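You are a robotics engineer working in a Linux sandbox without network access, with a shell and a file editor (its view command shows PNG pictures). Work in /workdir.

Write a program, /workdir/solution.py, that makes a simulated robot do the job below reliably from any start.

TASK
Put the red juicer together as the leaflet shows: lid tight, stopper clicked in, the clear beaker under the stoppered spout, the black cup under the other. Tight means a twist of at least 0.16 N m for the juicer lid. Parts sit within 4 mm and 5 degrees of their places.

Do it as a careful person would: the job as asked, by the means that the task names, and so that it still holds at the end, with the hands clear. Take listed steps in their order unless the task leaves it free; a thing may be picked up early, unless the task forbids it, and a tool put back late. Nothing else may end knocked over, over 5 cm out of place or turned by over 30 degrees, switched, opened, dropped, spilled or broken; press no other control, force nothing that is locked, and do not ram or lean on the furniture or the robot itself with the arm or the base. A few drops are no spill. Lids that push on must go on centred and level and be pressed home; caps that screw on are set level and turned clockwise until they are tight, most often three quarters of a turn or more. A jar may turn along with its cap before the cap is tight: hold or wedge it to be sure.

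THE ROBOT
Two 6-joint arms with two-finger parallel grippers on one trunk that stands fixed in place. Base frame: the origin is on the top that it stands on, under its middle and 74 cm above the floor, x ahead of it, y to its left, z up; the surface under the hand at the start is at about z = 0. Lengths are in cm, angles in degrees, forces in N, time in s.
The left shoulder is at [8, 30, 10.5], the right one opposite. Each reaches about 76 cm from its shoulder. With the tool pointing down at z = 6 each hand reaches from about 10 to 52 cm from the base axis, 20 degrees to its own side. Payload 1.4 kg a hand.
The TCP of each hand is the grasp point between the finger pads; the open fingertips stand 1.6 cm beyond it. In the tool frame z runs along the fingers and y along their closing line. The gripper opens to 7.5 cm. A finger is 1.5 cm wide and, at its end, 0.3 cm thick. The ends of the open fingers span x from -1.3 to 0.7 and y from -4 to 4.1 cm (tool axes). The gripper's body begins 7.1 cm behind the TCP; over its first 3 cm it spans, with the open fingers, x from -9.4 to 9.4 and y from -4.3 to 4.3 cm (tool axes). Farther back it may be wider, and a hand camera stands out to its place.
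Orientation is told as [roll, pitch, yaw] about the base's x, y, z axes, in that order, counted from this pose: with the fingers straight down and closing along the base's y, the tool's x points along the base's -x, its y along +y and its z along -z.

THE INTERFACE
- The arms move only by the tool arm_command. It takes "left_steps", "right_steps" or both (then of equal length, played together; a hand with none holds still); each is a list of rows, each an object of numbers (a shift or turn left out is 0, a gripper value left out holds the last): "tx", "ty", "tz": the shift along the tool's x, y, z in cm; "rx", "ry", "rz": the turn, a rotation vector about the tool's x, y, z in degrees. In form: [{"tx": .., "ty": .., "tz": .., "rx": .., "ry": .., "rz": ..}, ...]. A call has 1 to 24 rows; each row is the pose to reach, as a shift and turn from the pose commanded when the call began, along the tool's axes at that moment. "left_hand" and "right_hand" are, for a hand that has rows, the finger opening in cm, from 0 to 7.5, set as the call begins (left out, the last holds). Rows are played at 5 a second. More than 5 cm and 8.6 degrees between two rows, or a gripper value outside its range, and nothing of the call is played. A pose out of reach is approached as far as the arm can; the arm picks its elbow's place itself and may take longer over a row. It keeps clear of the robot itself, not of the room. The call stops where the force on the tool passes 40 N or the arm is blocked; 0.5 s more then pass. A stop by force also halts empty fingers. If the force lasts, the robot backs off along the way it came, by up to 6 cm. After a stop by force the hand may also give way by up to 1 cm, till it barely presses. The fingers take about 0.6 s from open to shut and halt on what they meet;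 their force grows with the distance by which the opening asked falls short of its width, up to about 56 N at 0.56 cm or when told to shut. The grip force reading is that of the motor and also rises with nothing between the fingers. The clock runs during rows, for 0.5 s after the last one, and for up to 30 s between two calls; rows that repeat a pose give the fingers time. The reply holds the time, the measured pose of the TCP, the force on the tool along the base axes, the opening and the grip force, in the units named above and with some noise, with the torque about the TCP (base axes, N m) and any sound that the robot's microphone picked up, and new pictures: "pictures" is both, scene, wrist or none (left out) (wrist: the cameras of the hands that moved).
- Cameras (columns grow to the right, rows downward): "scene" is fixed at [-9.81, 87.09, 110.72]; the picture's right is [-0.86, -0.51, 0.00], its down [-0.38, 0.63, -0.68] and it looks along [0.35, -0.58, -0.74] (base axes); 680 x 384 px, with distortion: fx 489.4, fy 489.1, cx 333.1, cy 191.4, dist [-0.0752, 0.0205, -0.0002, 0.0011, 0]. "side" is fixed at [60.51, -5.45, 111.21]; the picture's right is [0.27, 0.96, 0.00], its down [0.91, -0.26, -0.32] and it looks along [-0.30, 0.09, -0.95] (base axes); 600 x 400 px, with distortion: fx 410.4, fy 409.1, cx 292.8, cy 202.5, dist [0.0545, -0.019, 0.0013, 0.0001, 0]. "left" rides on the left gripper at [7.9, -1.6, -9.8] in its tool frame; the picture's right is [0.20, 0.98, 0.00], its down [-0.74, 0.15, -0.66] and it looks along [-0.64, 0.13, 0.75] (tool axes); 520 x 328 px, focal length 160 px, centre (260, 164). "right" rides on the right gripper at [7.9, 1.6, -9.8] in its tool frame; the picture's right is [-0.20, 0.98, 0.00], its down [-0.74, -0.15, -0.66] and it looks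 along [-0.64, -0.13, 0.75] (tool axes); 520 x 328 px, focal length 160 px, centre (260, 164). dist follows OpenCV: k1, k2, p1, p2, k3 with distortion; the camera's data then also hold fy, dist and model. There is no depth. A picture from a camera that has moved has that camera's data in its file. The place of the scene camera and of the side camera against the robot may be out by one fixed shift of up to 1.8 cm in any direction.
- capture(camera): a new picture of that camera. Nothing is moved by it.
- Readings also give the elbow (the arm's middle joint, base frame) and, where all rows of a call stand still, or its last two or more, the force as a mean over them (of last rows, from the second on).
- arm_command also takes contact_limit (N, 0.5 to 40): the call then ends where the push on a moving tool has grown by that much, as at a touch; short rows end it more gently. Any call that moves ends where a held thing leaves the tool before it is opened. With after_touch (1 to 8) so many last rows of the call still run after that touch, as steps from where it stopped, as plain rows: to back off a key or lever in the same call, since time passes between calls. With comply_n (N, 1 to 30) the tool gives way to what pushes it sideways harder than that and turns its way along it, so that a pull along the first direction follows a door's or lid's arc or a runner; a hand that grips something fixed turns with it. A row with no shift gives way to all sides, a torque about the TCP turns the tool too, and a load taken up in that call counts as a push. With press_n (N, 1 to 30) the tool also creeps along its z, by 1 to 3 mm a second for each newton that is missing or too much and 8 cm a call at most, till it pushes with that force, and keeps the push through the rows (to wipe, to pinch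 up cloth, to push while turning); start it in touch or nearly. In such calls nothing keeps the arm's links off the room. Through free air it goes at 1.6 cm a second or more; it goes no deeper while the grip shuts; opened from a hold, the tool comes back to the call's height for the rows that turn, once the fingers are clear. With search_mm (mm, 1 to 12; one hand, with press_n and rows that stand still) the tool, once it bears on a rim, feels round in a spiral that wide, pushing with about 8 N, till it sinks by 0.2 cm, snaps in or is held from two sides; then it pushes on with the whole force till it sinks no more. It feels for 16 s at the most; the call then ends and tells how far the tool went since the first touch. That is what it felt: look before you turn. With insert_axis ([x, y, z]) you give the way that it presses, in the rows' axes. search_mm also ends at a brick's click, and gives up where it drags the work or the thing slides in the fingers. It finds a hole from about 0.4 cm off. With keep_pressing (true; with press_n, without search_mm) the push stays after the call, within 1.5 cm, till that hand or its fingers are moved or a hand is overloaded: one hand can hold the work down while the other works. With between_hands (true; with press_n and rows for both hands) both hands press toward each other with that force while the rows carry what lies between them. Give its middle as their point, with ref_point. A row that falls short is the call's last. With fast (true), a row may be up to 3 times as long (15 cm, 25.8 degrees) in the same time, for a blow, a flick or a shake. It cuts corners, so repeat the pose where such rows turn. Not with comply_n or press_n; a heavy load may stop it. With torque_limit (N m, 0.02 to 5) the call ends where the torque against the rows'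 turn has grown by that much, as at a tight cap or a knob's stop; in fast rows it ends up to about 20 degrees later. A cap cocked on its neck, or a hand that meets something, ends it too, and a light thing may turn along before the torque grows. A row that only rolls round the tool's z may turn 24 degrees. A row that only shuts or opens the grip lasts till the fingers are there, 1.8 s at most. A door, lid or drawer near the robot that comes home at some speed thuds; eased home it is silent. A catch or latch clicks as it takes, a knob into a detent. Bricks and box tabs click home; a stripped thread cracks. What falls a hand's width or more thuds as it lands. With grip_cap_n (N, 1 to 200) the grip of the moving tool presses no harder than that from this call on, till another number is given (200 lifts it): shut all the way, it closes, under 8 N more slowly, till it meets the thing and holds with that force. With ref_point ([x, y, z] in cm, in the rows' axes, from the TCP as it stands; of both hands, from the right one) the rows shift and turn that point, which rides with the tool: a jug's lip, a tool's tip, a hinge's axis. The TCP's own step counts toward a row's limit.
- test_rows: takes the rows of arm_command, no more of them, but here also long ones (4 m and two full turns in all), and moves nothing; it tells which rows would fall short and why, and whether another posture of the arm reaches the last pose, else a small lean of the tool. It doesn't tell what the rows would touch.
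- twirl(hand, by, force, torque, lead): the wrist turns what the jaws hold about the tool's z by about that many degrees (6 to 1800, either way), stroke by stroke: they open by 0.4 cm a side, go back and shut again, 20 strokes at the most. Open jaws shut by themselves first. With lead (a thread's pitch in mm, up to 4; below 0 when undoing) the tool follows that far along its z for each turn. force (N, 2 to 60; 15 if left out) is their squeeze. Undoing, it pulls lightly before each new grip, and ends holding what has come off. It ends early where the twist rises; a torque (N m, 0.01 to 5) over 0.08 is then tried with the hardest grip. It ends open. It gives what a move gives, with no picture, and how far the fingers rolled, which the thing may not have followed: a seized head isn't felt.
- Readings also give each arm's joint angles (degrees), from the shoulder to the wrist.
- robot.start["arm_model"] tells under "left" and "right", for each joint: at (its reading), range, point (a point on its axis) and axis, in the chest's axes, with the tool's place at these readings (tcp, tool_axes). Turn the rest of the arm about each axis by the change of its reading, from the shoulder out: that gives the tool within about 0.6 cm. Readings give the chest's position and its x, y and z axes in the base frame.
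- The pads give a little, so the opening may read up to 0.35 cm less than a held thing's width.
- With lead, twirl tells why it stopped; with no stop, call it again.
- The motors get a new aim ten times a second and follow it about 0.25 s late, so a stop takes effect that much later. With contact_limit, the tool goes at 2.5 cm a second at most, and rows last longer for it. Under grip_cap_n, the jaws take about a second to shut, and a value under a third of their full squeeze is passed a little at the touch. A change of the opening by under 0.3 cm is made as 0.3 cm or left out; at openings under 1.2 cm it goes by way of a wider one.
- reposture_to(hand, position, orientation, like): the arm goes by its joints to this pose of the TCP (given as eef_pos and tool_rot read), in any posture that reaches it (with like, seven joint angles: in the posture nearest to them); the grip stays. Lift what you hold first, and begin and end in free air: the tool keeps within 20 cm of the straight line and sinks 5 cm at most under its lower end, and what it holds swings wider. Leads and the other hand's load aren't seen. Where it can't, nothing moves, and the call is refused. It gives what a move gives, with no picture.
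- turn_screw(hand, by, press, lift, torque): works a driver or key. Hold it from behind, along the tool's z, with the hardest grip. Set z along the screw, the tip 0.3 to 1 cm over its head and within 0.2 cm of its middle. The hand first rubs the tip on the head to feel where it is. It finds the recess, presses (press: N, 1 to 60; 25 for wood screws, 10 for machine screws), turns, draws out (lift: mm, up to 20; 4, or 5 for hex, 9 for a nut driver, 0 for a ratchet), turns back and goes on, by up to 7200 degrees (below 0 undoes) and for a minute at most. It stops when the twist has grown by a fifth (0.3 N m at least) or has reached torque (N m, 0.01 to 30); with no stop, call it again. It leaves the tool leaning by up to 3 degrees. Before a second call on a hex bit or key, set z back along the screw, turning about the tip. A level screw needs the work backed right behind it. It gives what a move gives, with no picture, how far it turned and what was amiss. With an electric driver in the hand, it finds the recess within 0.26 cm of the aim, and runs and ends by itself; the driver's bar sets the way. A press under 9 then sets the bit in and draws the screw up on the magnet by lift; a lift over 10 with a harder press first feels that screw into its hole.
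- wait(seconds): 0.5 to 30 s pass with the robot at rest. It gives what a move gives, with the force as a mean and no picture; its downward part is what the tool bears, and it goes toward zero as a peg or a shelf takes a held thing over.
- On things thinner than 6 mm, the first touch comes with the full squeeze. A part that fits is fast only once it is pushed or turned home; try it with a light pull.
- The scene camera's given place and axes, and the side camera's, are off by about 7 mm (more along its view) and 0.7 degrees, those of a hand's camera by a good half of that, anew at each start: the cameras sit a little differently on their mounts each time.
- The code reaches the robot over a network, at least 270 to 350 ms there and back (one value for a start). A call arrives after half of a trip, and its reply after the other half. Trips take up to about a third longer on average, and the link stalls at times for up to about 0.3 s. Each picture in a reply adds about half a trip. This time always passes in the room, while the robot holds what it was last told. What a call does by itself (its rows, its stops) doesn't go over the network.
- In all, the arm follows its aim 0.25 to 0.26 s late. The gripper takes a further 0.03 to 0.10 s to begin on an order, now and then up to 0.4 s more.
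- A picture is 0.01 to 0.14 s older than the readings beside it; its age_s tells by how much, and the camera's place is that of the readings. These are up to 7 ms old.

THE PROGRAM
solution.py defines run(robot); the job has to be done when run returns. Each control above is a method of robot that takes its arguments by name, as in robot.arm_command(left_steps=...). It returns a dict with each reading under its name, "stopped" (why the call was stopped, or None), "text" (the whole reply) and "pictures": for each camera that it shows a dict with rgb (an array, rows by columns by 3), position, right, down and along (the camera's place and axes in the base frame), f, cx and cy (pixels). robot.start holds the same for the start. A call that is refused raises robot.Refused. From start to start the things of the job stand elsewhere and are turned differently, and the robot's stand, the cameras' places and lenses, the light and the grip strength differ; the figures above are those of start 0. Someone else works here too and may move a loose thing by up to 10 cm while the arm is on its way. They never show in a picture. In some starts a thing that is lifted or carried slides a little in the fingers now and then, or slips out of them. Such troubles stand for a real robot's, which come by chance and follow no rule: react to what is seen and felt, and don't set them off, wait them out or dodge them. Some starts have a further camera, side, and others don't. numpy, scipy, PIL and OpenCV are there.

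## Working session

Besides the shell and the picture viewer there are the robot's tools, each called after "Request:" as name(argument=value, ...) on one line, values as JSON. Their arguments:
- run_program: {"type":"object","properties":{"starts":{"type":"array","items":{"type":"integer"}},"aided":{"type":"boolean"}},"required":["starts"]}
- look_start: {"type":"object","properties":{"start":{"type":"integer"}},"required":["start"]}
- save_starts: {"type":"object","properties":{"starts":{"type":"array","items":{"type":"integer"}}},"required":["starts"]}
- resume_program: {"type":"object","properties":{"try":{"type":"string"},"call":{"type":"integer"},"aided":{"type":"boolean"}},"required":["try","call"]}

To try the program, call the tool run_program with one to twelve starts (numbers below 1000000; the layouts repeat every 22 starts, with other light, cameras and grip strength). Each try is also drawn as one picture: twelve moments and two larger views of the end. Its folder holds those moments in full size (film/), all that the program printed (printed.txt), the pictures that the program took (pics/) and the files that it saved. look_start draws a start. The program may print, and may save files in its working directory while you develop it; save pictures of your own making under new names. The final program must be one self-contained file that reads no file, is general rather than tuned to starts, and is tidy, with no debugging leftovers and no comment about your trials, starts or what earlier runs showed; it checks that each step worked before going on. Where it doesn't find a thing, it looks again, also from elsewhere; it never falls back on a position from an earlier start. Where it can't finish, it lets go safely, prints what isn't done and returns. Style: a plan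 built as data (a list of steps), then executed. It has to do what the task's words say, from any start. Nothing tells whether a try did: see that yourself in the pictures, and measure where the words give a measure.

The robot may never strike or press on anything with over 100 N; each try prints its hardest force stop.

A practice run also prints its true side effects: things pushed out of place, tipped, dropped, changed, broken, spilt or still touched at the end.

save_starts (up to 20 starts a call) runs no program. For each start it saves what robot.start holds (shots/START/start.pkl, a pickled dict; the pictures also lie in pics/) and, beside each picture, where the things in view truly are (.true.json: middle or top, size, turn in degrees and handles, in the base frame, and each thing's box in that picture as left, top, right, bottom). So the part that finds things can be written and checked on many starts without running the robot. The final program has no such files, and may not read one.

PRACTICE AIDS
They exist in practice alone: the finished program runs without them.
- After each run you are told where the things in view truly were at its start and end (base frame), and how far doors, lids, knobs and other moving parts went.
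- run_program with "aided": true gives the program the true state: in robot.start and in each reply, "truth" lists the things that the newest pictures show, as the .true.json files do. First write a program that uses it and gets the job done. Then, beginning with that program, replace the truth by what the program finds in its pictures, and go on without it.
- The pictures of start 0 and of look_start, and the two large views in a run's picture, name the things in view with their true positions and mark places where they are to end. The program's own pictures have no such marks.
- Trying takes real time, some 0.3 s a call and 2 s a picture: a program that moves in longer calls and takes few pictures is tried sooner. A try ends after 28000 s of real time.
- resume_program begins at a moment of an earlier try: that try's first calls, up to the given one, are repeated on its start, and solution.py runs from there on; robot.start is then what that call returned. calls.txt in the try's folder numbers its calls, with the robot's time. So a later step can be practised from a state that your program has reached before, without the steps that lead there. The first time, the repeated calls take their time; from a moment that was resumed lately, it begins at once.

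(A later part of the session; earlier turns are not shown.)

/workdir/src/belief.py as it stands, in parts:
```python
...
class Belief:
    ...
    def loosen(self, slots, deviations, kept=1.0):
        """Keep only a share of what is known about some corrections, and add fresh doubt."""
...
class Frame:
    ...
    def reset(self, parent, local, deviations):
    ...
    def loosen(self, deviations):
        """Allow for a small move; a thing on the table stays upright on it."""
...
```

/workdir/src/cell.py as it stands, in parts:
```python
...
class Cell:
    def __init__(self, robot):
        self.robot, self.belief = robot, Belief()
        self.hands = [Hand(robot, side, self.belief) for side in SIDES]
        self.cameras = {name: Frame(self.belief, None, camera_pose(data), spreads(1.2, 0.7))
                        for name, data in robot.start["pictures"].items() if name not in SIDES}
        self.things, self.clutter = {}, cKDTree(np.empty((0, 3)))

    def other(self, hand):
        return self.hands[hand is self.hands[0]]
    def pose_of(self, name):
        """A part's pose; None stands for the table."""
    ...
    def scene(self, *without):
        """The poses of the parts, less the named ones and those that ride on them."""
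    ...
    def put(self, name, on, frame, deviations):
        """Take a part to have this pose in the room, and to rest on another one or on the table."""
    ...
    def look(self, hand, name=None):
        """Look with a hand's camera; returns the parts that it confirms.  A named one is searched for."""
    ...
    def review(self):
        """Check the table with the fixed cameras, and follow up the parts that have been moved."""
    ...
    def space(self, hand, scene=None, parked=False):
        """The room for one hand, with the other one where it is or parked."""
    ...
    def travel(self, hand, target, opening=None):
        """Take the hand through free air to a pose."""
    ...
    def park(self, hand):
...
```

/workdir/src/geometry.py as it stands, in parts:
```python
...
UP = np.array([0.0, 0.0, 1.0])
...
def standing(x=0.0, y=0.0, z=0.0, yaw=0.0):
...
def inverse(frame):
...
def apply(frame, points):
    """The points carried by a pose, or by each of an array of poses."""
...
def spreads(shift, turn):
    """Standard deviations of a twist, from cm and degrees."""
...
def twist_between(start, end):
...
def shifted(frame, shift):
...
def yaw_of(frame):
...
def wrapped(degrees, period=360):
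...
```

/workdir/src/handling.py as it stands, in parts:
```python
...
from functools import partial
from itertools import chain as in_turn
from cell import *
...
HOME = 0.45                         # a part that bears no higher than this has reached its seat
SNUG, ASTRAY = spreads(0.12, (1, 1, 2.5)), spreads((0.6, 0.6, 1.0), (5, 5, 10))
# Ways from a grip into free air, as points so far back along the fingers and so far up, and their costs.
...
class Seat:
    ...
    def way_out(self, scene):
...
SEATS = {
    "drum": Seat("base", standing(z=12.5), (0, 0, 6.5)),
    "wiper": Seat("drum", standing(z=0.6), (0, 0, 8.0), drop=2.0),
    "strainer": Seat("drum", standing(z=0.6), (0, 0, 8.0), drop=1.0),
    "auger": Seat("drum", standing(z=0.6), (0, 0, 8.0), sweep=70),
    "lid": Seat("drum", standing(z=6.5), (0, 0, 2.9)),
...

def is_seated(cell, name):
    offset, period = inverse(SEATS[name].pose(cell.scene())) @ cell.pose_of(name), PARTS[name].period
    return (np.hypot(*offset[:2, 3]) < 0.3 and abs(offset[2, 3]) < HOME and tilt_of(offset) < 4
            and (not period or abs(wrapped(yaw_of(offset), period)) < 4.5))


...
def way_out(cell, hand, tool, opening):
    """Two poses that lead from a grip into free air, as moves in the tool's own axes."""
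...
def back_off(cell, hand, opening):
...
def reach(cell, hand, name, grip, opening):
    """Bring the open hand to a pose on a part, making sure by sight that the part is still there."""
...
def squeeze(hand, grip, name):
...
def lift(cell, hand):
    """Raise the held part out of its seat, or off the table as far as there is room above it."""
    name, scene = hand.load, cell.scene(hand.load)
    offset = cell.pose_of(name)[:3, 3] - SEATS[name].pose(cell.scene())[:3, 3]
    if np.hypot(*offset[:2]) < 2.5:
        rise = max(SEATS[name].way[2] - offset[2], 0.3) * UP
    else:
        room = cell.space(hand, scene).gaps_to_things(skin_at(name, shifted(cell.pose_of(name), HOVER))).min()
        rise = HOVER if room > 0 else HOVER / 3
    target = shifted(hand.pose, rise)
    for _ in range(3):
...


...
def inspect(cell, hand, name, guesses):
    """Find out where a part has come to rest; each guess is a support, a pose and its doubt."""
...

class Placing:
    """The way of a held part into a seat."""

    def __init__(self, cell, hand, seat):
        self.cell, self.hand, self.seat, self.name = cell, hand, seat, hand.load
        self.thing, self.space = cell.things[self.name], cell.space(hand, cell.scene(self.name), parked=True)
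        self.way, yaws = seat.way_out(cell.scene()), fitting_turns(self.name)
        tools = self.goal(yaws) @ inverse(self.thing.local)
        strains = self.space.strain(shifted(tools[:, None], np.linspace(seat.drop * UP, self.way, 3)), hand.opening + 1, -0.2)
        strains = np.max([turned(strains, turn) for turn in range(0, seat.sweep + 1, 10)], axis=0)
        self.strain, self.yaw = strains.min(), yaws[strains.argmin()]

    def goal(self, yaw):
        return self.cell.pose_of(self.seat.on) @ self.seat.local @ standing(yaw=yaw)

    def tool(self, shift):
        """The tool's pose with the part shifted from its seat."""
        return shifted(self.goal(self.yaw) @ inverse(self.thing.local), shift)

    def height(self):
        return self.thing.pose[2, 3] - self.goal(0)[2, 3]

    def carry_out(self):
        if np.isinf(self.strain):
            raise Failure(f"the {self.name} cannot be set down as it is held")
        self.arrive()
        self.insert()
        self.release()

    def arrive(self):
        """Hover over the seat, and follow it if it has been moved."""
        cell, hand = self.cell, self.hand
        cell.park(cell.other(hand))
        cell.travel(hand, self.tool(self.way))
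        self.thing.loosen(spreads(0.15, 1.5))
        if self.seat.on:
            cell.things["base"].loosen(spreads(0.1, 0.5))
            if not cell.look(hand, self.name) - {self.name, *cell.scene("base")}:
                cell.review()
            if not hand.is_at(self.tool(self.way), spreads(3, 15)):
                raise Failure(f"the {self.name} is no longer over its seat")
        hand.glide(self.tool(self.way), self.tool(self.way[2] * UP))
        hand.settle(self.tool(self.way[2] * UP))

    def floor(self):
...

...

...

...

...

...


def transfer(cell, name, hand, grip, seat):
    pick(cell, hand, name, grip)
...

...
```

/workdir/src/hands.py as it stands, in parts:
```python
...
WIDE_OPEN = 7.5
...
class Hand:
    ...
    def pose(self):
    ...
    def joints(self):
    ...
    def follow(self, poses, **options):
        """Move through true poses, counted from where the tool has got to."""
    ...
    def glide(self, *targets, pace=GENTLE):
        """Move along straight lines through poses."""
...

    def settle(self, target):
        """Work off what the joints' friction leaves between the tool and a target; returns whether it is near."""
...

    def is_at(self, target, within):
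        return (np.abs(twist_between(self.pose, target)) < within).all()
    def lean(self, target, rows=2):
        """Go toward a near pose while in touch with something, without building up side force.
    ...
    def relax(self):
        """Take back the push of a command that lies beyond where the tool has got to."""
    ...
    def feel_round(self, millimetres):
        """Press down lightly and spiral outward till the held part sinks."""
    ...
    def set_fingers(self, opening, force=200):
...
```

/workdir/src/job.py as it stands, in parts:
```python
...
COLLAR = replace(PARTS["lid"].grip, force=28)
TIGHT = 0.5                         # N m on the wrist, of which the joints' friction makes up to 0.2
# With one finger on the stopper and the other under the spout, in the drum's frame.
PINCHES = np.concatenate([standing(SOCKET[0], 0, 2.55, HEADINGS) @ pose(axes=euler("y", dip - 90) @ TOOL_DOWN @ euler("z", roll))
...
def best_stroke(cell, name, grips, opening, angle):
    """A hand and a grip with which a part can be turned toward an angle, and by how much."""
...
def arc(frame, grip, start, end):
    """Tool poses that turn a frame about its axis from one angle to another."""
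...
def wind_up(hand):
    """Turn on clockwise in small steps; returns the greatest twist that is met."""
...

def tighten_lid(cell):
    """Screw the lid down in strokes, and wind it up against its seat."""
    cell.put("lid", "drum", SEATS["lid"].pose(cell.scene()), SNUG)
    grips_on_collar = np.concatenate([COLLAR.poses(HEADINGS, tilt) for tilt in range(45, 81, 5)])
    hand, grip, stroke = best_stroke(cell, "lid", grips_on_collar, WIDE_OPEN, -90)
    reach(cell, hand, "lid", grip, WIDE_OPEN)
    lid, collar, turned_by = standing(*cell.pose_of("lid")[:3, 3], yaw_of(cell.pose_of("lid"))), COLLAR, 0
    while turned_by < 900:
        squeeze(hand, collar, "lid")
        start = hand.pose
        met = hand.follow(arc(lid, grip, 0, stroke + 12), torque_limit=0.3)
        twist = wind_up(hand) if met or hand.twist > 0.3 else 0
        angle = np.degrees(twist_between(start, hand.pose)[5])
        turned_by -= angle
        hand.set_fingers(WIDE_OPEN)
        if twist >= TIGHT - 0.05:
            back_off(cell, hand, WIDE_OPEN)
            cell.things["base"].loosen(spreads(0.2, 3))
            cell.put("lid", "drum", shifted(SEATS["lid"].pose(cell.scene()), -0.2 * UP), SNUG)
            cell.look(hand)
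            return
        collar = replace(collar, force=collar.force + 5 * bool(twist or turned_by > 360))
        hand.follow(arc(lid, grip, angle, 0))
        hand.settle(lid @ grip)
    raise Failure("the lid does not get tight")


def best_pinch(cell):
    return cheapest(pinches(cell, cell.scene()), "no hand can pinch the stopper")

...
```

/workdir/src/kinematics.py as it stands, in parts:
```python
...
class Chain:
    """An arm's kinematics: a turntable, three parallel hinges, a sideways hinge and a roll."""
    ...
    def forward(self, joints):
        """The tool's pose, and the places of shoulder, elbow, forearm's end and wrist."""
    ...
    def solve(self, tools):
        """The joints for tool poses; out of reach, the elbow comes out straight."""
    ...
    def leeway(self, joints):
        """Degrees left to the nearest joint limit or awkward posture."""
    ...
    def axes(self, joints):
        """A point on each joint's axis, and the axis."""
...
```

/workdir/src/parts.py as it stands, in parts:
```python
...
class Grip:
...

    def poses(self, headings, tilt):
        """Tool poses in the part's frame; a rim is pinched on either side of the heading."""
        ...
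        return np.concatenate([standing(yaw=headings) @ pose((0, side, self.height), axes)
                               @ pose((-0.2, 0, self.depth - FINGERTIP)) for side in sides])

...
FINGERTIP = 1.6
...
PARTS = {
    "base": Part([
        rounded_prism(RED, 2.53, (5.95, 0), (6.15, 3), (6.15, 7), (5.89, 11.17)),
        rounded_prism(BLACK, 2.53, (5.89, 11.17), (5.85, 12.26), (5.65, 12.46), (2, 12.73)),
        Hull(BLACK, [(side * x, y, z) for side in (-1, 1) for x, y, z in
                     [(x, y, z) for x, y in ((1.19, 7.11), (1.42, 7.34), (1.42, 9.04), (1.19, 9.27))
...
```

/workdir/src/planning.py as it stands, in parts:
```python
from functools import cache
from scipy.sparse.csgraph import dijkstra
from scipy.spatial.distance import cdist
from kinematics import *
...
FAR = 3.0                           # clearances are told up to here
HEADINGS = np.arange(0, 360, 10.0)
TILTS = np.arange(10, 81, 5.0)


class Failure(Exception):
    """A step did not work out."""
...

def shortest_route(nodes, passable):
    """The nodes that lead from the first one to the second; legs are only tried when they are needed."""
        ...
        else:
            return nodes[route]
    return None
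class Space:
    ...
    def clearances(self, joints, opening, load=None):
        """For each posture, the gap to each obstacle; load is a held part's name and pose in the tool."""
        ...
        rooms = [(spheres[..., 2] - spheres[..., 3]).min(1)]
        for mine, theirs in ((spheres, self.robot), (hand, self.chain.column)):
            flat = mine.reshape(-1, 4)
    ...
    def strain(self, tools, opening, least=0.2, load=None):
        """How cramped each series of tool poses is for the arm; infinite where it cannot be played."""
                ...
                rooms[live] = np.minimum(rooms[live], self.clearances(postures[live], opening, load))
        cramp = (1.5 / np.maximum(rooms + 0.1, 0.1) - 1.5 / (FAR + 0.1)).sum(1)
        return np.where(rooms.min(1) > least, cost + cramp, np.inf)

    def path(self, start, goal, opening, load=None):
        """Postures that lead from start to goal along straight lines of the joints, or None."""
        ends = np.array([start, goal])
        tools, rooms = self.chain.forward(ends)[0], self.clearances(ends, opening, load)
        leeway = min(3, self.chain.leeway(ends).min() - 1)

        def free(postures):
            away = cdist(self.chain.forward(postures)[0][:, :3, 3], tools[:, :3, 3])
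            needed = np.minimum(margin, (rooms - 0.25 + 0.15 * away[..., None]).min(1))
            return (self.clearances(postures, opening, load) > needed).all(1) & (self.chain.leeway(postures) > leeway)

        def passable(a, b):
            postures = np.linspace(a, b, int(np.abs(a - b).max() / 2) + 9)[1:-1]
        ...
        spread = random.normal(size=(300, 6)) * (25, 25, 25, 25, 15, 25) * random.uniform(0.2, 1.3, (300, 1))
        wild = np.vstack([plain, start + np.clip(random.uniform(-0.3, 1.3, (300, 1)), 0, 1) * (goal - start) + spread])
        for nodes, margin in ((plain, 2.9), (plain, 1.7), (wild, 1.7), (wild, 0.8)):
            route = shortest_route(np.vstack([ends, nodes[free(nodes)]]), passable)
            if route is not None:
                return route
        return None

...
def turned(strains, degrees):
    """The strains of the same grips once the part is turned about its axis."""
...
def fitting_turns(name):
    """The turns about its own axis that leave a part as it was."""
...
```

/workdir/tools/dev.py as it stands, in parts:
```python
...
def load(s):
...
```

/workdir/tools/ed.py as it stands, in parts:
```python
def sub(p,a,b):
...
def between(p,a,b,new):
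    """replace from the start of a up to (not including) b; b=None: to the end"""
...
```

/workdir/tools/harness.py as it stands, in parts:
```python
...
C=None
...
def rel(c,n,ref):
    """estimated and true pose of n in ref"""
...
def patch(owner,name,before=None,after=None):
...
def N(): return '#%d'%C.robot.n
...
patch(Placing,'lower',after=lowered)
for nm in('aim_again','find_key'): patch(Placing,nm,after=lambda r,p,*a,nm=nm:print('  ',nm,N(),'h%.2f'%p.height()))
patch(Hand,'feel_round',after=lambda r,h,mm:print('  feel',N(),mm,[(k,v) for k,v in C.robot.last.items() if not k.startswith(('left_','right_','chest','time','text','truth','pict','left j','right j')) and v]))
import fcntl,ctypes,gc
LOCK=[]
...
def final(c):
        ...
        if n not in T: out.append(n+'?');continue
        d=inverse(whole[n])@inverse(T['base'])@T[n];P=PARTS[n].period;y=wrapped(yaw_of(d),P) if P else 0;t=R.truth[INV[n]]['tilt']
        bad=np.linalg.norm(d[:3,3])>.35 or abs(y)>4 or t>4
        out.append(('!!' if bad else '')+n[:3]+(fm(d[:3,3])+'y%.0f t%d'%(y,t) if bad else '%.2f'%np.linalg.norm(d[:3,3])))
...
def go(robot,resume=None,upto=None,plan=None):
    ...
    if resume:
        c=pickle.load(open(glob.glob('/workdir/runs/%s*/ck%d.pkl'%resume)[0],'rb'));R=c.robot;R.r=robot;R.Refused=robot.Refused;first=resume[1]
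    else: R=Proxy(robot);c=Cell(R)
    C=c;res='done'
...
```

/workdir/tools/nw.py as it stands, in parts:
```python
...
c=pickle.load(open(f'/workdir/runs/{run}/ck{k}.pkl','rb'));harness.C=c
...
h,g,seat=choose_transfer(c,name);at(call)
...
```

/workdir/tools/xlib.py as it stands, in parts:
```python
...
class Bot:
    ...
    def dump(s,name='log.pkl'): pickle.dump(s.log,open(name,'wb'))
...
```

View /workdir/view/a.png

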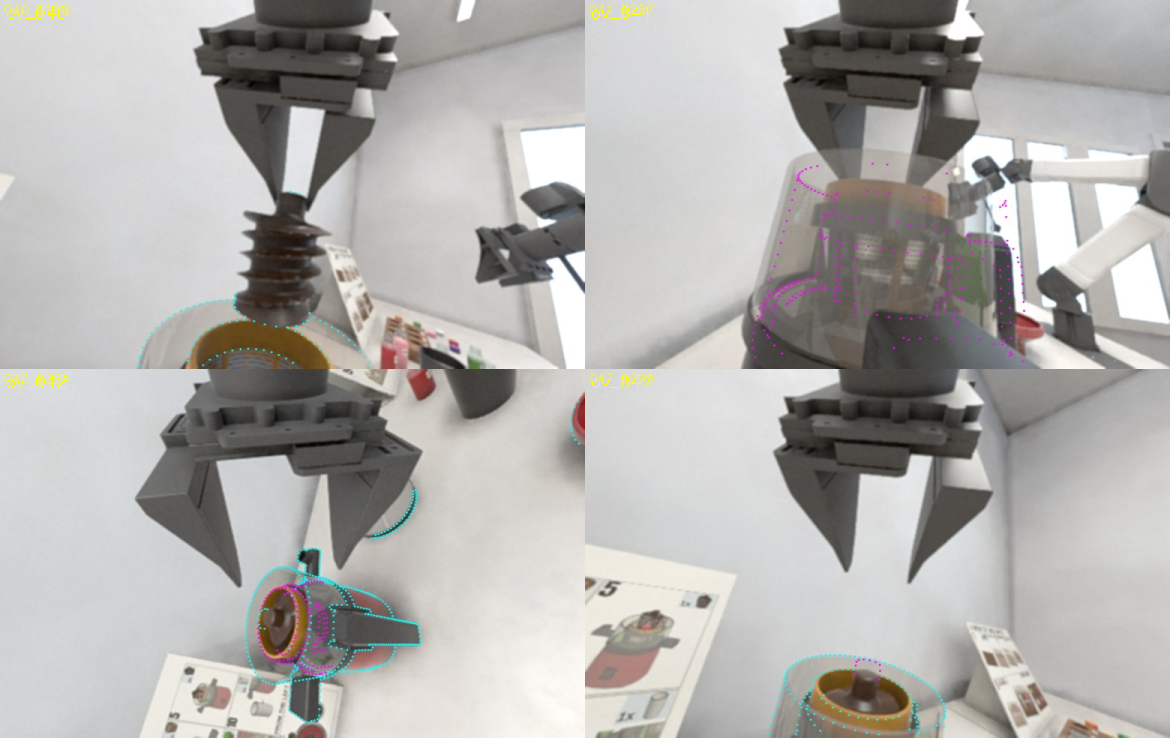

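```bash
cd /workdir && tools/py - <<'E'
from dev import *
for run,ns in (('021_start6',(221,222,229,243)),('021_start12',(204,205,224)),('021_start1',(248,249,250)),('021_start3',(280,281,283))):
  st=pickle.load(open(f'/workdir/runs/{run}/ck0.pkl','rb')).robot.start
  for n,m,kw,r in pickle.load(open(f'/workdir/runs/{run}/log.pkl','rb')):
    if n in ns:
        s='left' if 'left_steps' in kw else 'right';ch=Chain(s,st);q=ch.joints(r[s+'_joint angles'])
        print(run,n,np.round(q),ch.leeway(q).round())
print(ch.limits.T)
E
sed -n 60,153p src/belief.py
```

```text
    def correct(self, change):
        self.local = twisted(self.local, change)

    def reset(self, parent, local, deviations):
        self.parent, self.local = parent, local
        self.belief.loosen(self.slots, deviations, kept=0)

    def loosen(self, deviations):
        """Allow for a small move; a thing on the table stays upright on it."""
        self.belief.loosen(self.slots, deviations * (1 if self.parent else STANDING))

    def rides_on(self, frames):
        return self in frames or (isinstance(self.parent, Frame) and self.parent.rides_on(frames))

    def ride_on(self, parent):
        """Change the parent, keeping the pose and all that is known about it."""
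        rows, covariance = relative_jacobian(self, parent), self.belief.covariance
        self.parent, self.local = parent, inverse(parent.pose) @ self.pose if parent else self.pose
        covariance[self.slots] = rows @ covariance
        covariance[:, self.slots] = covariance @ rows.T

    def frozen(self):
        """A frame that stays where this one is now, and shares its doubt."""
        twin = Frame(self.belief, self, np.eye(4), np.zeros(6))
        twin.ride_on(None)
        return twin

    def doubt(self, observer=None):
        """The covariance of this frame's twist against an observer, or against the room."""
        return self.belief.doubt(relative_jacobian(self, observer))


class Tool:
    """Where a tool truly is, given where its motors say that it is."""
    OFFSETS, STAND, PLAY = slice(0, 6), slice(6, 12), slice(12, 18)
    SAG = np.radians([0, 0, 0, 0.6, 0.9, 0.64])       # for each N m of load
    PLAY_SPREAD = spreads(0.1, 0.25)                    # what the model misses; it fades with travel

    def __init__(self, belief, chain, reading):
        self.belief, self.chain, self.reading = belief, chain, reading
        self.errors = np.r_[np.zeros(6), 0, 0, -0.5, 0, np.radians(-0.9), 0, np.zeros(6)]
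        belief.enrol(self, np.r_[np.radians([0.4, 0.5, 0.5, 3, 1.5, 2]), spreads((1.2, 0.8, 0.8), (0.3, 0.5, 0.01)),
                                 self.PLAY_SPREAD])

    @property
    def pose(self):
        return self.truly(self.reading)

    def posture(self, reading):
        """The true joint angles, and the pose of the arm's stand against its nominal place."""
        joints, foot = self.chain.solve(reading), pose(self.chain.foot)
        stand = twisted(foot, self.errors[self.STAND]) @ inverse(foot)
        return joints + np.degrees(self.errors[self.OFFSETS] + self.SAG * self.chain.wrist_loads(joints)), stand

    def truly(self, reading):
        joints, stand = self.posture(reading)
        return twisted(stand @ self.chain.forward(joints)[0], self.errors[self.PLAY])

    def reading_for(self, target):
        """The reading at which the tool truly has the target pose."""
        reading = self.chain.forward(self.true_chain().solve(target) - np.degrees(self.errors[self.OFFSETS]))[0]
        for _ in range(3):
            reading = reading @ inverse(self.truly(reading)) @ target
        return reading

    def true_chain(self):
        """The arm's chain with its foot and joint limits where they truly are."""
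        chain = copy.copy(self.chain)
        chain.foot = chain.foot + self.errors[self.STAND][:3]
        chain.limits = chain.limits + np.degrees(self.errors[self.OFFSETS])[:, None]
        return chain

    def jacobian(self):
        joints, stand = self.posture(self.reading)
        points, axes = self.chain.axes(joints)
        result = np.zeros((6, len(self.belief.covariance)))
        result[:, self.slots] = np.hstack([adjoint(stand) @ np.vstack([np.cross(points, axes).T, axes.T]),
                                           adjoint(stand @ pose(self.chain.foot)), adjoint(self.pose)])
        return result

    def correct(self, change):
        self.errors = self.errors + change

    def moved_to(self, reading):
        kept = np.exp(-np.linalg.norm(twist_between(self.reading, reading) / spreads(25, 60)))
        self.errors[self.PLAY] *= kept
        self.belief.loosen(self.slots[self.PLAY], self.PLAY_SPREAD * np.sqrt(1 - kept ** 2), kept)
        self.reading = reading


def relative_jacobian(frame, observer):
    """How the corrections move a frame against an observer, as twists in its own axes."""
    return adjoint(inverse(frame.pose)) @ (frame.jacobian() - (observer.jacobian() if observer else 0))Traceback (most recent call last):
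  File "<stdin>", line 6, in <module>
NameError: name 'Chain' is not defined
```

```bash
cd /workdir && tools/py - <<'E'
from dev import *
from job import *
import harness
for run,ns in (('021_start6',(221,222,229,243)),('021_start12',(204,205,224)),('021_start1',(248,249,250)),('021_start3',(280,281,283))):
  st=pickle.load(open(f'/workdir/runs/{run}/ck0.pkl','rb')).robot.start
  for n,m,kw,r in pickle.load(open(f'/workdir/runs/{run}/log.pkl','rb')):
    if n in ns:
        s='left' if 'left_steps' in kw else 'right';ch=Chain(s,st);q=ch.joints(r[s+'_joint angles'])
        print(run,n,np.round(q),ch.leeway(q).round())
print(ch.limits.T)
E
```

```text
021_start6 221 [-23.   7.  92.  20. 141.  26.] 27.0
021_start6 222 [-23.   6.  95.  17. 139.  24.] 29.0
021_start6 229 [-30.  -2. 105.   7. 115.  11.] 40.0
021_start6 243 [-32.  -3. 106.   6. 109.   9.] 41.0
021_start12 204 [ 44. -10.  98.  51. 137.  49.] 31.0
021_start12 205 [ 10. -17. 106.  39.  45. -27.] 33.0
021_start12 224 [ 25. -26. 114.  28.  87.   5.] 43.0
021_start1 248 [-33.   5.  90.  28. 135.  29.] 33.0
021_start1 249 [-46.  -5. 103.  13.  90.   1.] 39.0
021_start1 250 [-48.  -5. 103.  14.  87.   1.] 39.0
021_start3 280 [ 24. -22. 113.  43. 141.  34.] 27.0
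021_start3 281 [  5. -35. 123.  29.  95.   2.] 32.0
021_start3 283 [  1. -35. 124.  28.  87.  -1.] 32.0
[[-148.  -88.    2.  -88.    2. -118.]
 [ 173.  118.  175.   88.  178.  118.]]
```

```bash
cd /workdir && cat > /tmp/e1.py <<'E'
from ed import *
P='src/planning.py'
sub(P,'''def shortest_route(''','''def cramp(rooms):
    """A cost that grows as the gaps to the obstacles close."""
    return (1.5 / np.maximum(rooms + 0.1, 0.1) - 1.5 / (FAR + 0.1)).sum(-1)


def shortest_route(''')
sub(P,'''        cramp = (1.5 / np.maximum(rooms + 0.1, 0.1) - 1.5 / (FAR + 0.1)).sum(1)
        return np.where(rooms.min(1) > least, cost + cramp, np.inf)
''','''        return np.where(rooms.min(1) > least, cost + cramp(rooms), np.inf)

    def escape(self, posture, opening, load):
        """Postures that lead in small steps from a cramped one to where there is more room."""
        steps, shifts = [posture], np.outer((0.5, 1), SIDESTEPS).reshape(2, -1, 3)
        for _ in range(12):
            options = self.chain.solve(shifted(self.chain.forward(steps[-1])[0], shifts))
            halfway, whole = (cramp(self.clearances(postures, opening, load)) for postures in options)
            cost = halfway + whole + np.maximum(12 - self.chain.leeway(options[1]), 0)
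            if cost.min() > cost[0] - 0.03:
                break
            steps.append(options[1, cost.argmin()])
        return steps
''')
sub(P,'''        """Postures that lead from start to goal along straight lines of the joints, or None."""
''','''        """Postures that lead from start to goal along straight lines of the joints, or None."""
        route = self.route(start, goal, opening, load, ((0, 2.9), (0, 1.7)))
        if route is None:
            first, last = (self.escape(end, opening, load) for end in (start, goal))
            route = self.route(first.pop(), last.pop(), opening, load, ((0, 1.7), (300, 1.7), (300, 0.8), (300, 0.4)))
            return route and [*first, *route, *reversed(last)]
        return route

    def route(self, start, goal, opening, load, trials):
        """A way between two postures; each trial names a number of random stops and a margin."""
''')
sub(P,'''        wild = np.vstack([plain, start + np.clip(random.uniform(-0.3, 1.3, (300, 1)), 0, 1) * (goal - start) + spread])
        for nodes, margin in ((plain, 2.9), (plain, 1.7), (wild, 1.7), (wild, 0.8)):
            route = shortest_route(np.vstack([ends, nodes[free(nodes)]]), passable)
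            if route is not None:
                return route
''','''        wild = start + np.clip(random.uniform(-0.3, 1.3, (300, 1)), 0, 1) * (goal - start) + spread
        for count, margin in trials:
            nodes = np.vstack([plain, wild[:count]])
            if route := shortest_route(np.vstack([ends, nodes[free(nodes)]]), passable):
                return route
''')
sub(P,"return nodes[route]","return list(nodes[route])")
sub(P,'''TILTS = np.arange(10, 81, 5.0)
''','''TILTS = np.arange(10, 81, 5.0)
SIDESTEPS = np.array(list(product((0, -1, 1), repeat=3)))
''')
sub(P,"from functools import cache\n","from functools import cache\nfrom itertools import product\n")
sub(P,"(hand, self.chain.column))","(hand, self.chain.column + (0, 0, 0, 1.6)))")

H='src/handling.py'
sub(H,"from itertools import chain as in_turn","from itertools import chain as in_turn, cycle")
sub(H,'''def is_seated(cell, name):
    offset, period = inverse(SEATS[name].pose(cell.scene())) @ cell.pose_of(name), PARTS[name].period
    return (np.hypot(*offset[:2, 3]) < 0.3''','''def seat_offset(cell, name):
    return inverse(SEATS[name].pose(cell.scene())) @ cell.pose_of(name)


def is_over_seat(cell, name):
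    return np.hypot(*seat_offset(cell, name)[:2, 3]) < 2.5


def is_seated(cell, name):
    offset, period = seat_offset(cell, name), PARTS[name].period
    return (np.hypot(*offset[:2, 3]) < 0.3''')
sub(H,'''    offset = cell.pose_of(name)[:3, 3] - SEATS[name].pose(cell.scene())[:3, 3]
    if np.hypot(*offset[:2]) < 2.5:
        rise = max(SEATS[name].way[2] - offset[2], 0.3) * UP
''','''    if is_over_seat(cell, name):
        rise = max(SEATS[name].way[2] - seat_offset(cell, name)[2, 3], 0) * UP
''')
between(H,'class Placing:','def transfer(','''class Placing:
    """The way of a held part into a seat."""

    def __init__(self, cell, hand, seat):
        self.cell, self.hand, self.seat, self.name = cell, hand, seat, hand.load
        self.thing, self.space = cell.things[self.name], cell.space(hand, cell.scene(self.name), parked=True)
        self.grip, offset = PARTS[self.name].grip, inverse(self.goal(0)) @ self.thing.pose
        self.near = np.hypot(*offset[:2, 3]) < 2.5
        self.way, yaws = seat.way[2] * UP if self.near else seat.way_out(cell.scene()), fitting_turns(self.name)
        tools = shifted((self.goal(yaws) @ inverse(self.thing.local))[:, None], np.linspace(seat.drop * UP, self.way, 3))
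        strains = self.space.strain(tools, hand.opening + 1, -0.2)
        strains = (np.max([turned(strains, turn) for turn in range(0, seat.sweep + 1, 10)], axis=0)
                   + self.near * np.abs(wrapped(yaws - yaw_of(offset))) / 5)
        self.strain, self.yaw = strains.min(), yaws[strains.argmin()]
        self.key_yaws = cycle(self.yaw + np.r_[5:seat.sweep + 1:5, seat.sweep - 2:0:-5])

    def goal(self, yaw):
        return self.cell.pose_of(self.seat.on) @ self.seat.local @ standing(yaw=yaw)

    def tool(self, shift):
        """The tool's pose with the part shifted from its seat."""
        return shifted(self.goal(self.yaw) @ inverse(self.thing.local), shift)

    def height(self):
        return self.thing.pose[2, 3] - self.goal(0)[2, 3]

    def carry_out(self):
        if np.isinf(self.strain):
            raise Failure(f"the {self.name} cannot be set down as it is held")
        self.arrive()
        self.insert()
        if self.seat.on and not self.seat.support:
            self.aim_again(0.3)         # the push on the table has shoved it aside
        self.release()

    def arrive(self):
        """Hover over the seat, and follow it if it has been moved."""
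        cell, hand = self.cell, self.hand
        if not hand.is_at(self.tool(self.way), spreads(2.5, 12)):
            cell.park(cell.other(hand))
            cell.travel(hand, self.tool(self.way))
            self.thing.loosen(spreads(0.15, 1.5))
            if self.seat.on:
                cell.things["base"].loosen(spreads(0.1, 0.5))
                if not cell.look(hand, self.name) - {self.name, *cell.scene("base")}:
                    cell.review()
                if not hand.is_at(self.tool(self.way), spreads(3, 15)):
                    raise Failure(f"the {self.name} is no longer over its seat")
        hand.glide(self.tool(self.way), self.tool(self.way[2] * UP))
        hand.settle(self.tool(self.way[2] * UP))

    def floor(self):
        """How far down the part is to be guided."""
        if not self.seat.drop:
            return -1.2
        heights = np.arange(0, self.way[2], 0.2)
        joints = self.space.chain.solve(self.tool(heights[:, None] * UP))
        return heights[self.space.clearances(joints, self.hand.opening + 0.6).min(1) < 0.1].max(initial=-0.2) + 0.2

    def lower(self, floor):
        """Let the part down till it bears on something or gets to the floor."""
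        while self.height() > floor + 0.2:
            before = self.height()
            step = min(np.clip(before, 0.6, 1.0), before - floor)
            self.hand.lean(self.tool((before - step) * UP), rows=3)
            if before - self.height() < 0.25 * step:
                break

    def insert(self):
        floor = self.floor()
        self.lower(floor)
        for attempt in range(7):
            if self.height() < max(floor, 0) + HOME:
                break
            if self.seat.sweep and self.height() < 2:
                with suppress(Failure):
                    self.find_key()
                self.let_sink()
                continue
            if attempt % 2:
                self.aim_again(0.6)
            else:
                self.hand.relax()
                self.hand.feel_round(5 + attempt / 2)
            self.lower(floor)
        if self.height() > max(floor, 0) + HOME:
            raise Failure(f"the {self.name} does not go down")
        if self.height() < -0.9:
            self.hand.load = None
            raise Failure(f"the {self.name} was not felt to bear on anything")

    def aim_again(self, rise):
        """Lift the part just clear of what it bears on, and centre it by sight."""
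        above = (self.height() + rise) * UP
        self.hand.relax()
        self.hand.glide(self.tool(above))
        self.thing.loosen(spreads(0.15, 1.5))
        before = self.height()
        self.cell.look(self.hand, self.name)
        self.hand.settle(self.tool(above + (self.height() - before) * UP), -self.thing.local[:3, 3] @ self.thing.local[:3, :3])

    def find_key(self):
        """Turn a keyed part under a light push till it sinks."""
        resting = self.height()
        for self.yaw in islice(self.key_yaws, 14):
            if self.height() < max(resting - 0.3, 0.85):
                break
            self.hand.lean(self.tool((resting - 0.7) * UP), rows=3)
        self.yaw = yaw_of(inverse(self.goal(0)) @ self.thing.pose)

    def let_sink(self):
        """Loosen the grip for the part to slide down, feel for its shoulder, and take it again if it is still up."""
        hand = self.hand
        hand.relax()
        hand.set_fingers(self.grip.width + 0.9)
        self.take_as_pinched(self.grip.height - SHOULDER)
        self.lower(-1.2)
        if self.height() > HOME:
            hand.relax()
            hand.glide(self.tool((self.height() + SHOULDER + 0.1) * UP))
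            self.take_as_pinched(self.grip.height)
            hand.load = None
            squeeze(hand, self.grip, self.name)
            hand.load = self.name
            self.lower(-1.2)

    def take_as_pinched(self, height):
        """Take the part to stand upright between the fingers, which are level with a height on it."""
        foot = apply(self.hand.pose, self.grip.point) - height * UP
        self.thing.reset(self.hand.tool, inverse(self.hand.pose) @ standing(*foot, yaw_of(self.goal(self.yaw))), SNUG)

    def release(self):
        cell, hand, name, support = self.cell, self.hand, self.name, self.seat.support
        hand.relax()
        held, goal = self.thing.pose, self.goal(self.yaw)
        cell.put(name, support, *((goal, SNUG) if support else (held, 2.5 * SNUG)))
        hand.load = None
        back_off(cell, hand, self.grip.width + 1 if support else self.grip.opening)
        if self.seat.drop:
            inspect(cell, hand, name, [(support, goal, SNUG), (support, held, ASTRAY)])
        else:
            cell.look(hand)


''')
sub(H,"self.hand.settle(self.tool(above + (self.height() - before) * UP), -self.thing.local[:3, 3] @ self.thing.local[:3, :3])","self.hand.settle(self.tool(above + (self.height() - before) * UP), self.thing.local[:3, 3])")
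sub(H,'''SNUG, ASTRAY =''','''SHOULDER = 0.3                      # how far under their grip the fingertips meet the auger's shoulder
SNUG, ASTRAY =''')
Q='src/parts.py'
sub(Q,'''    def poses(self, headings, tilt):''','''    @property
    def point(self):
        """The pinched point, in the tool's axes."""
        return np.array([0.2, 0, FINGERTIP - self.depth])

    def poses(self, headings, tilt):''')
sub(Q,"@ pose((-0.2, 0, self.depth - FINGERTIP)) for","@ pose(-self.point) for")
A='src/hands.py'
between(A,'    def settle(self, target):','    def is_at(','''    def settle(self, target, point=(0, 0, 0)):
        """Work off what friction leaves between the tool and a target; returns whether it got near.

        What counts most is the place of a point that rides with the tool.
        """
        for _ in range(4):
            miss = twist_between(self.pose @ pose(point), target @ pose(point))
            if (np.abs(miss) > spreads(0.1, 0.7)).any():
                self.follow([target])
        self.aim = self.tool.reading
        return self.is_at(target, spreads(0.55, 4))

''')
sub(H,"        hand.settle(self.tool(self.way[2] * UP))","        hand.settle(self.tool(self.way[2] * UP), self.thing.local[:3, 3])")
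J='src/job.py'
between(J,'def tighten_lid(cell):','def best_pinch(','''def tighten_lid(cell):
    """Screw the lid down in strokes, and wind it up against its seat; it has to stand firm twice."""
    cell.put("lid", "drum", SEATS["lid"].pose(cell.scene()), SNUG)
    grips_on_collar = np.concatenate([COLLAR.poses(HEADINGS, tilt) for tilt in range(45, 81, 5)])
    hand, grip, stroke = best_stroke(cell, "lid", grips_on_collar, WIDE_OPEN, -90)
    reach(cell, hand, "lid", grip, WIDE_OPEN)
    lid, collar, was_firm = standing(*cell.pose_of("lid")[:3, 3], yaw_of(cell.pose_of("lid"))), COLLAR, False
    for _ in range(16):
        squeeze(hand, collar, "lid")
        start, limit = hand.pose, 0.3 if cell.screwed - stroke > THREAD else 0.7
        met = was_firm or hand.follow(arc(lid, grip, 0, stroke + 12), torque_limit=limit) or hand.twist > limit
        twist = wind_up(hand) if met else 0
        angle = np.degrees(twist_between(start, hand.pose)[5])
        cell.screwed -= angle
        hand.set_fingers(WIDE_OPEN)
        firm = twist >= TIGHT - 0.05 and cell.screwed > THREAD - 30
        if firm and was_firm and angle > -10:
            back_off(cell, hand, WIDE_OPEN)
            cell.things["base"].loosen(spreads(0.2, 3))
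            cell.put("lid", "drum", shifted(SEATS["lid"].pose(cell.scene()), -0.2 * UP), SNUG)
            cell.look(hand)
            return
        was_firm, collar = firm, replace(collar, force=collar.force + 5 * (not firm and cell.screwed > THREAD + 60))
        hand.follow(arc(lid, grip, angle, 0))
        hand.settle(lid @ grip)
    raise Failure("the lid does not get tight")


''')
sub(J,"# With one finger on","THREAD = 250                        # degrees through which the lid runs freely, at the least\n# With one finger on")
sub('src/cell.py',"""        self.things, self.clutter = {}, cKDTree(np.empty((0, 3)))
""","""        self.things, self.clutter = {}, cKDTree(np.empty((0, 3)))
        self.screwed = 0.0              # degrees by which the lid has been turned on its thread
""")
T='tools/harness.py'
sub(T,"for nm in('aim_again','find_key')","for nm in('aim_again','find_key','let_sink')")
sub(T,"first=resume[1]\n","first=resume[1];c.__dict__.setdefault('screwed',0)\n")
sub(T,"import fcntl","""def pathed(r,sp,*a):
    if r is None: pickle.dump((sp,a),open('nopath%d.pkl'%C.robot.n,'wb'));print('  nopath',N())
patch(Space,'path',after=pathed)
patch(Space,'escape',after=lambda r,*a:print('  escape',N(),len(r)))
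patch(Placing,'release',after=lambda r,p:p.seat.on and not p.seat.support and print('  placed',N(),rel(p.cell,p.name,'base')))
import fcntl""")
sub(T,"d=inverse(whole[n])@inverse(T['base'])@T[n];","on=SEATS[n].on if SEATS[n].on in T else 'base';d=inverse(whole[n])@whole[on]@inverse(T[on])@T[n];")
sub(T,"bad=np.linalg.norm(d[:3,3])>.35 or abs(y)>4 or t>4","bad=np.linalg.norm(d[:3,3])>.39 or abs(y)>4 or t>4 or (n=='lid' and d[2,3]>-.1)")
E
tools/py /tmp/e1.py && tools/py tools/nw.py 021_start12 10 298 stopper | tail -12; grep -n "def twist_between" -A8 src/geometry.py; grep -n "def apply" -A8 src/geometry.py
```

```text
[[ 2.1  3.   3.   2.4 -1.2 -2.5 -3.  -3.1 -2.6 -1.3 -0.8  0.7]
 [ 0.   0.   0.  11.  11.   4.   4.   7.   4.   4.   4.   5. ]
 [27.7 28.7 29.8 30.8 31.9 31.4 30.9 30.4 29.9 29.4 27.1 23.8]]
  escape #283 2
  escape #283 3
[[ 71.  37.  80.  32.  49. -46.]
 [ 70.  35.  81.  34.  48. -48.]
 [ 23.  21.  77.  31.  35. -52.]
 [ -4.   6.  83.  50.  49. -73.]
 [-14. -11.  99.  79.  42. -71.]
 [-11. -11. 101.  73.  42. -67.]
 [ -9. -11. 104.  67.  43. -63.]] 9.710789918899536
73:def twist_between(start, end):
74-    return np.r_[end[:3, 3] - start[:3, 3], turn_of(end[:3, :3] @ start[:3, :3].T)]
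75-
76-
77-def shifted(frame, shift):
78-    return pose(frame[..., :3, 3] + shift, frame[..., :3, :3])
79-
80-
81-def yaw_of(frame):
46:def apply(frame, points):
47-    """The points carried by a pose, or by each of an array of poses."""
48-    origin = frame[:3, 3] if frame.ndim == 2 else frame[..., None, :3, 3]
49-    return np.asarray(points) @ np.swapaxes(frame[..., :3, :3], -1, -2) + origin
50-
51-
52-def nudged(frame, twist):
53-    """The pose shifted by twist[:3] and turned about its origin by twist[3:], in world axes."""
54-    return pose(frame[:3, 3] + twist[:3], rotation(twist[3:]) @ frame[:3, :3])
```

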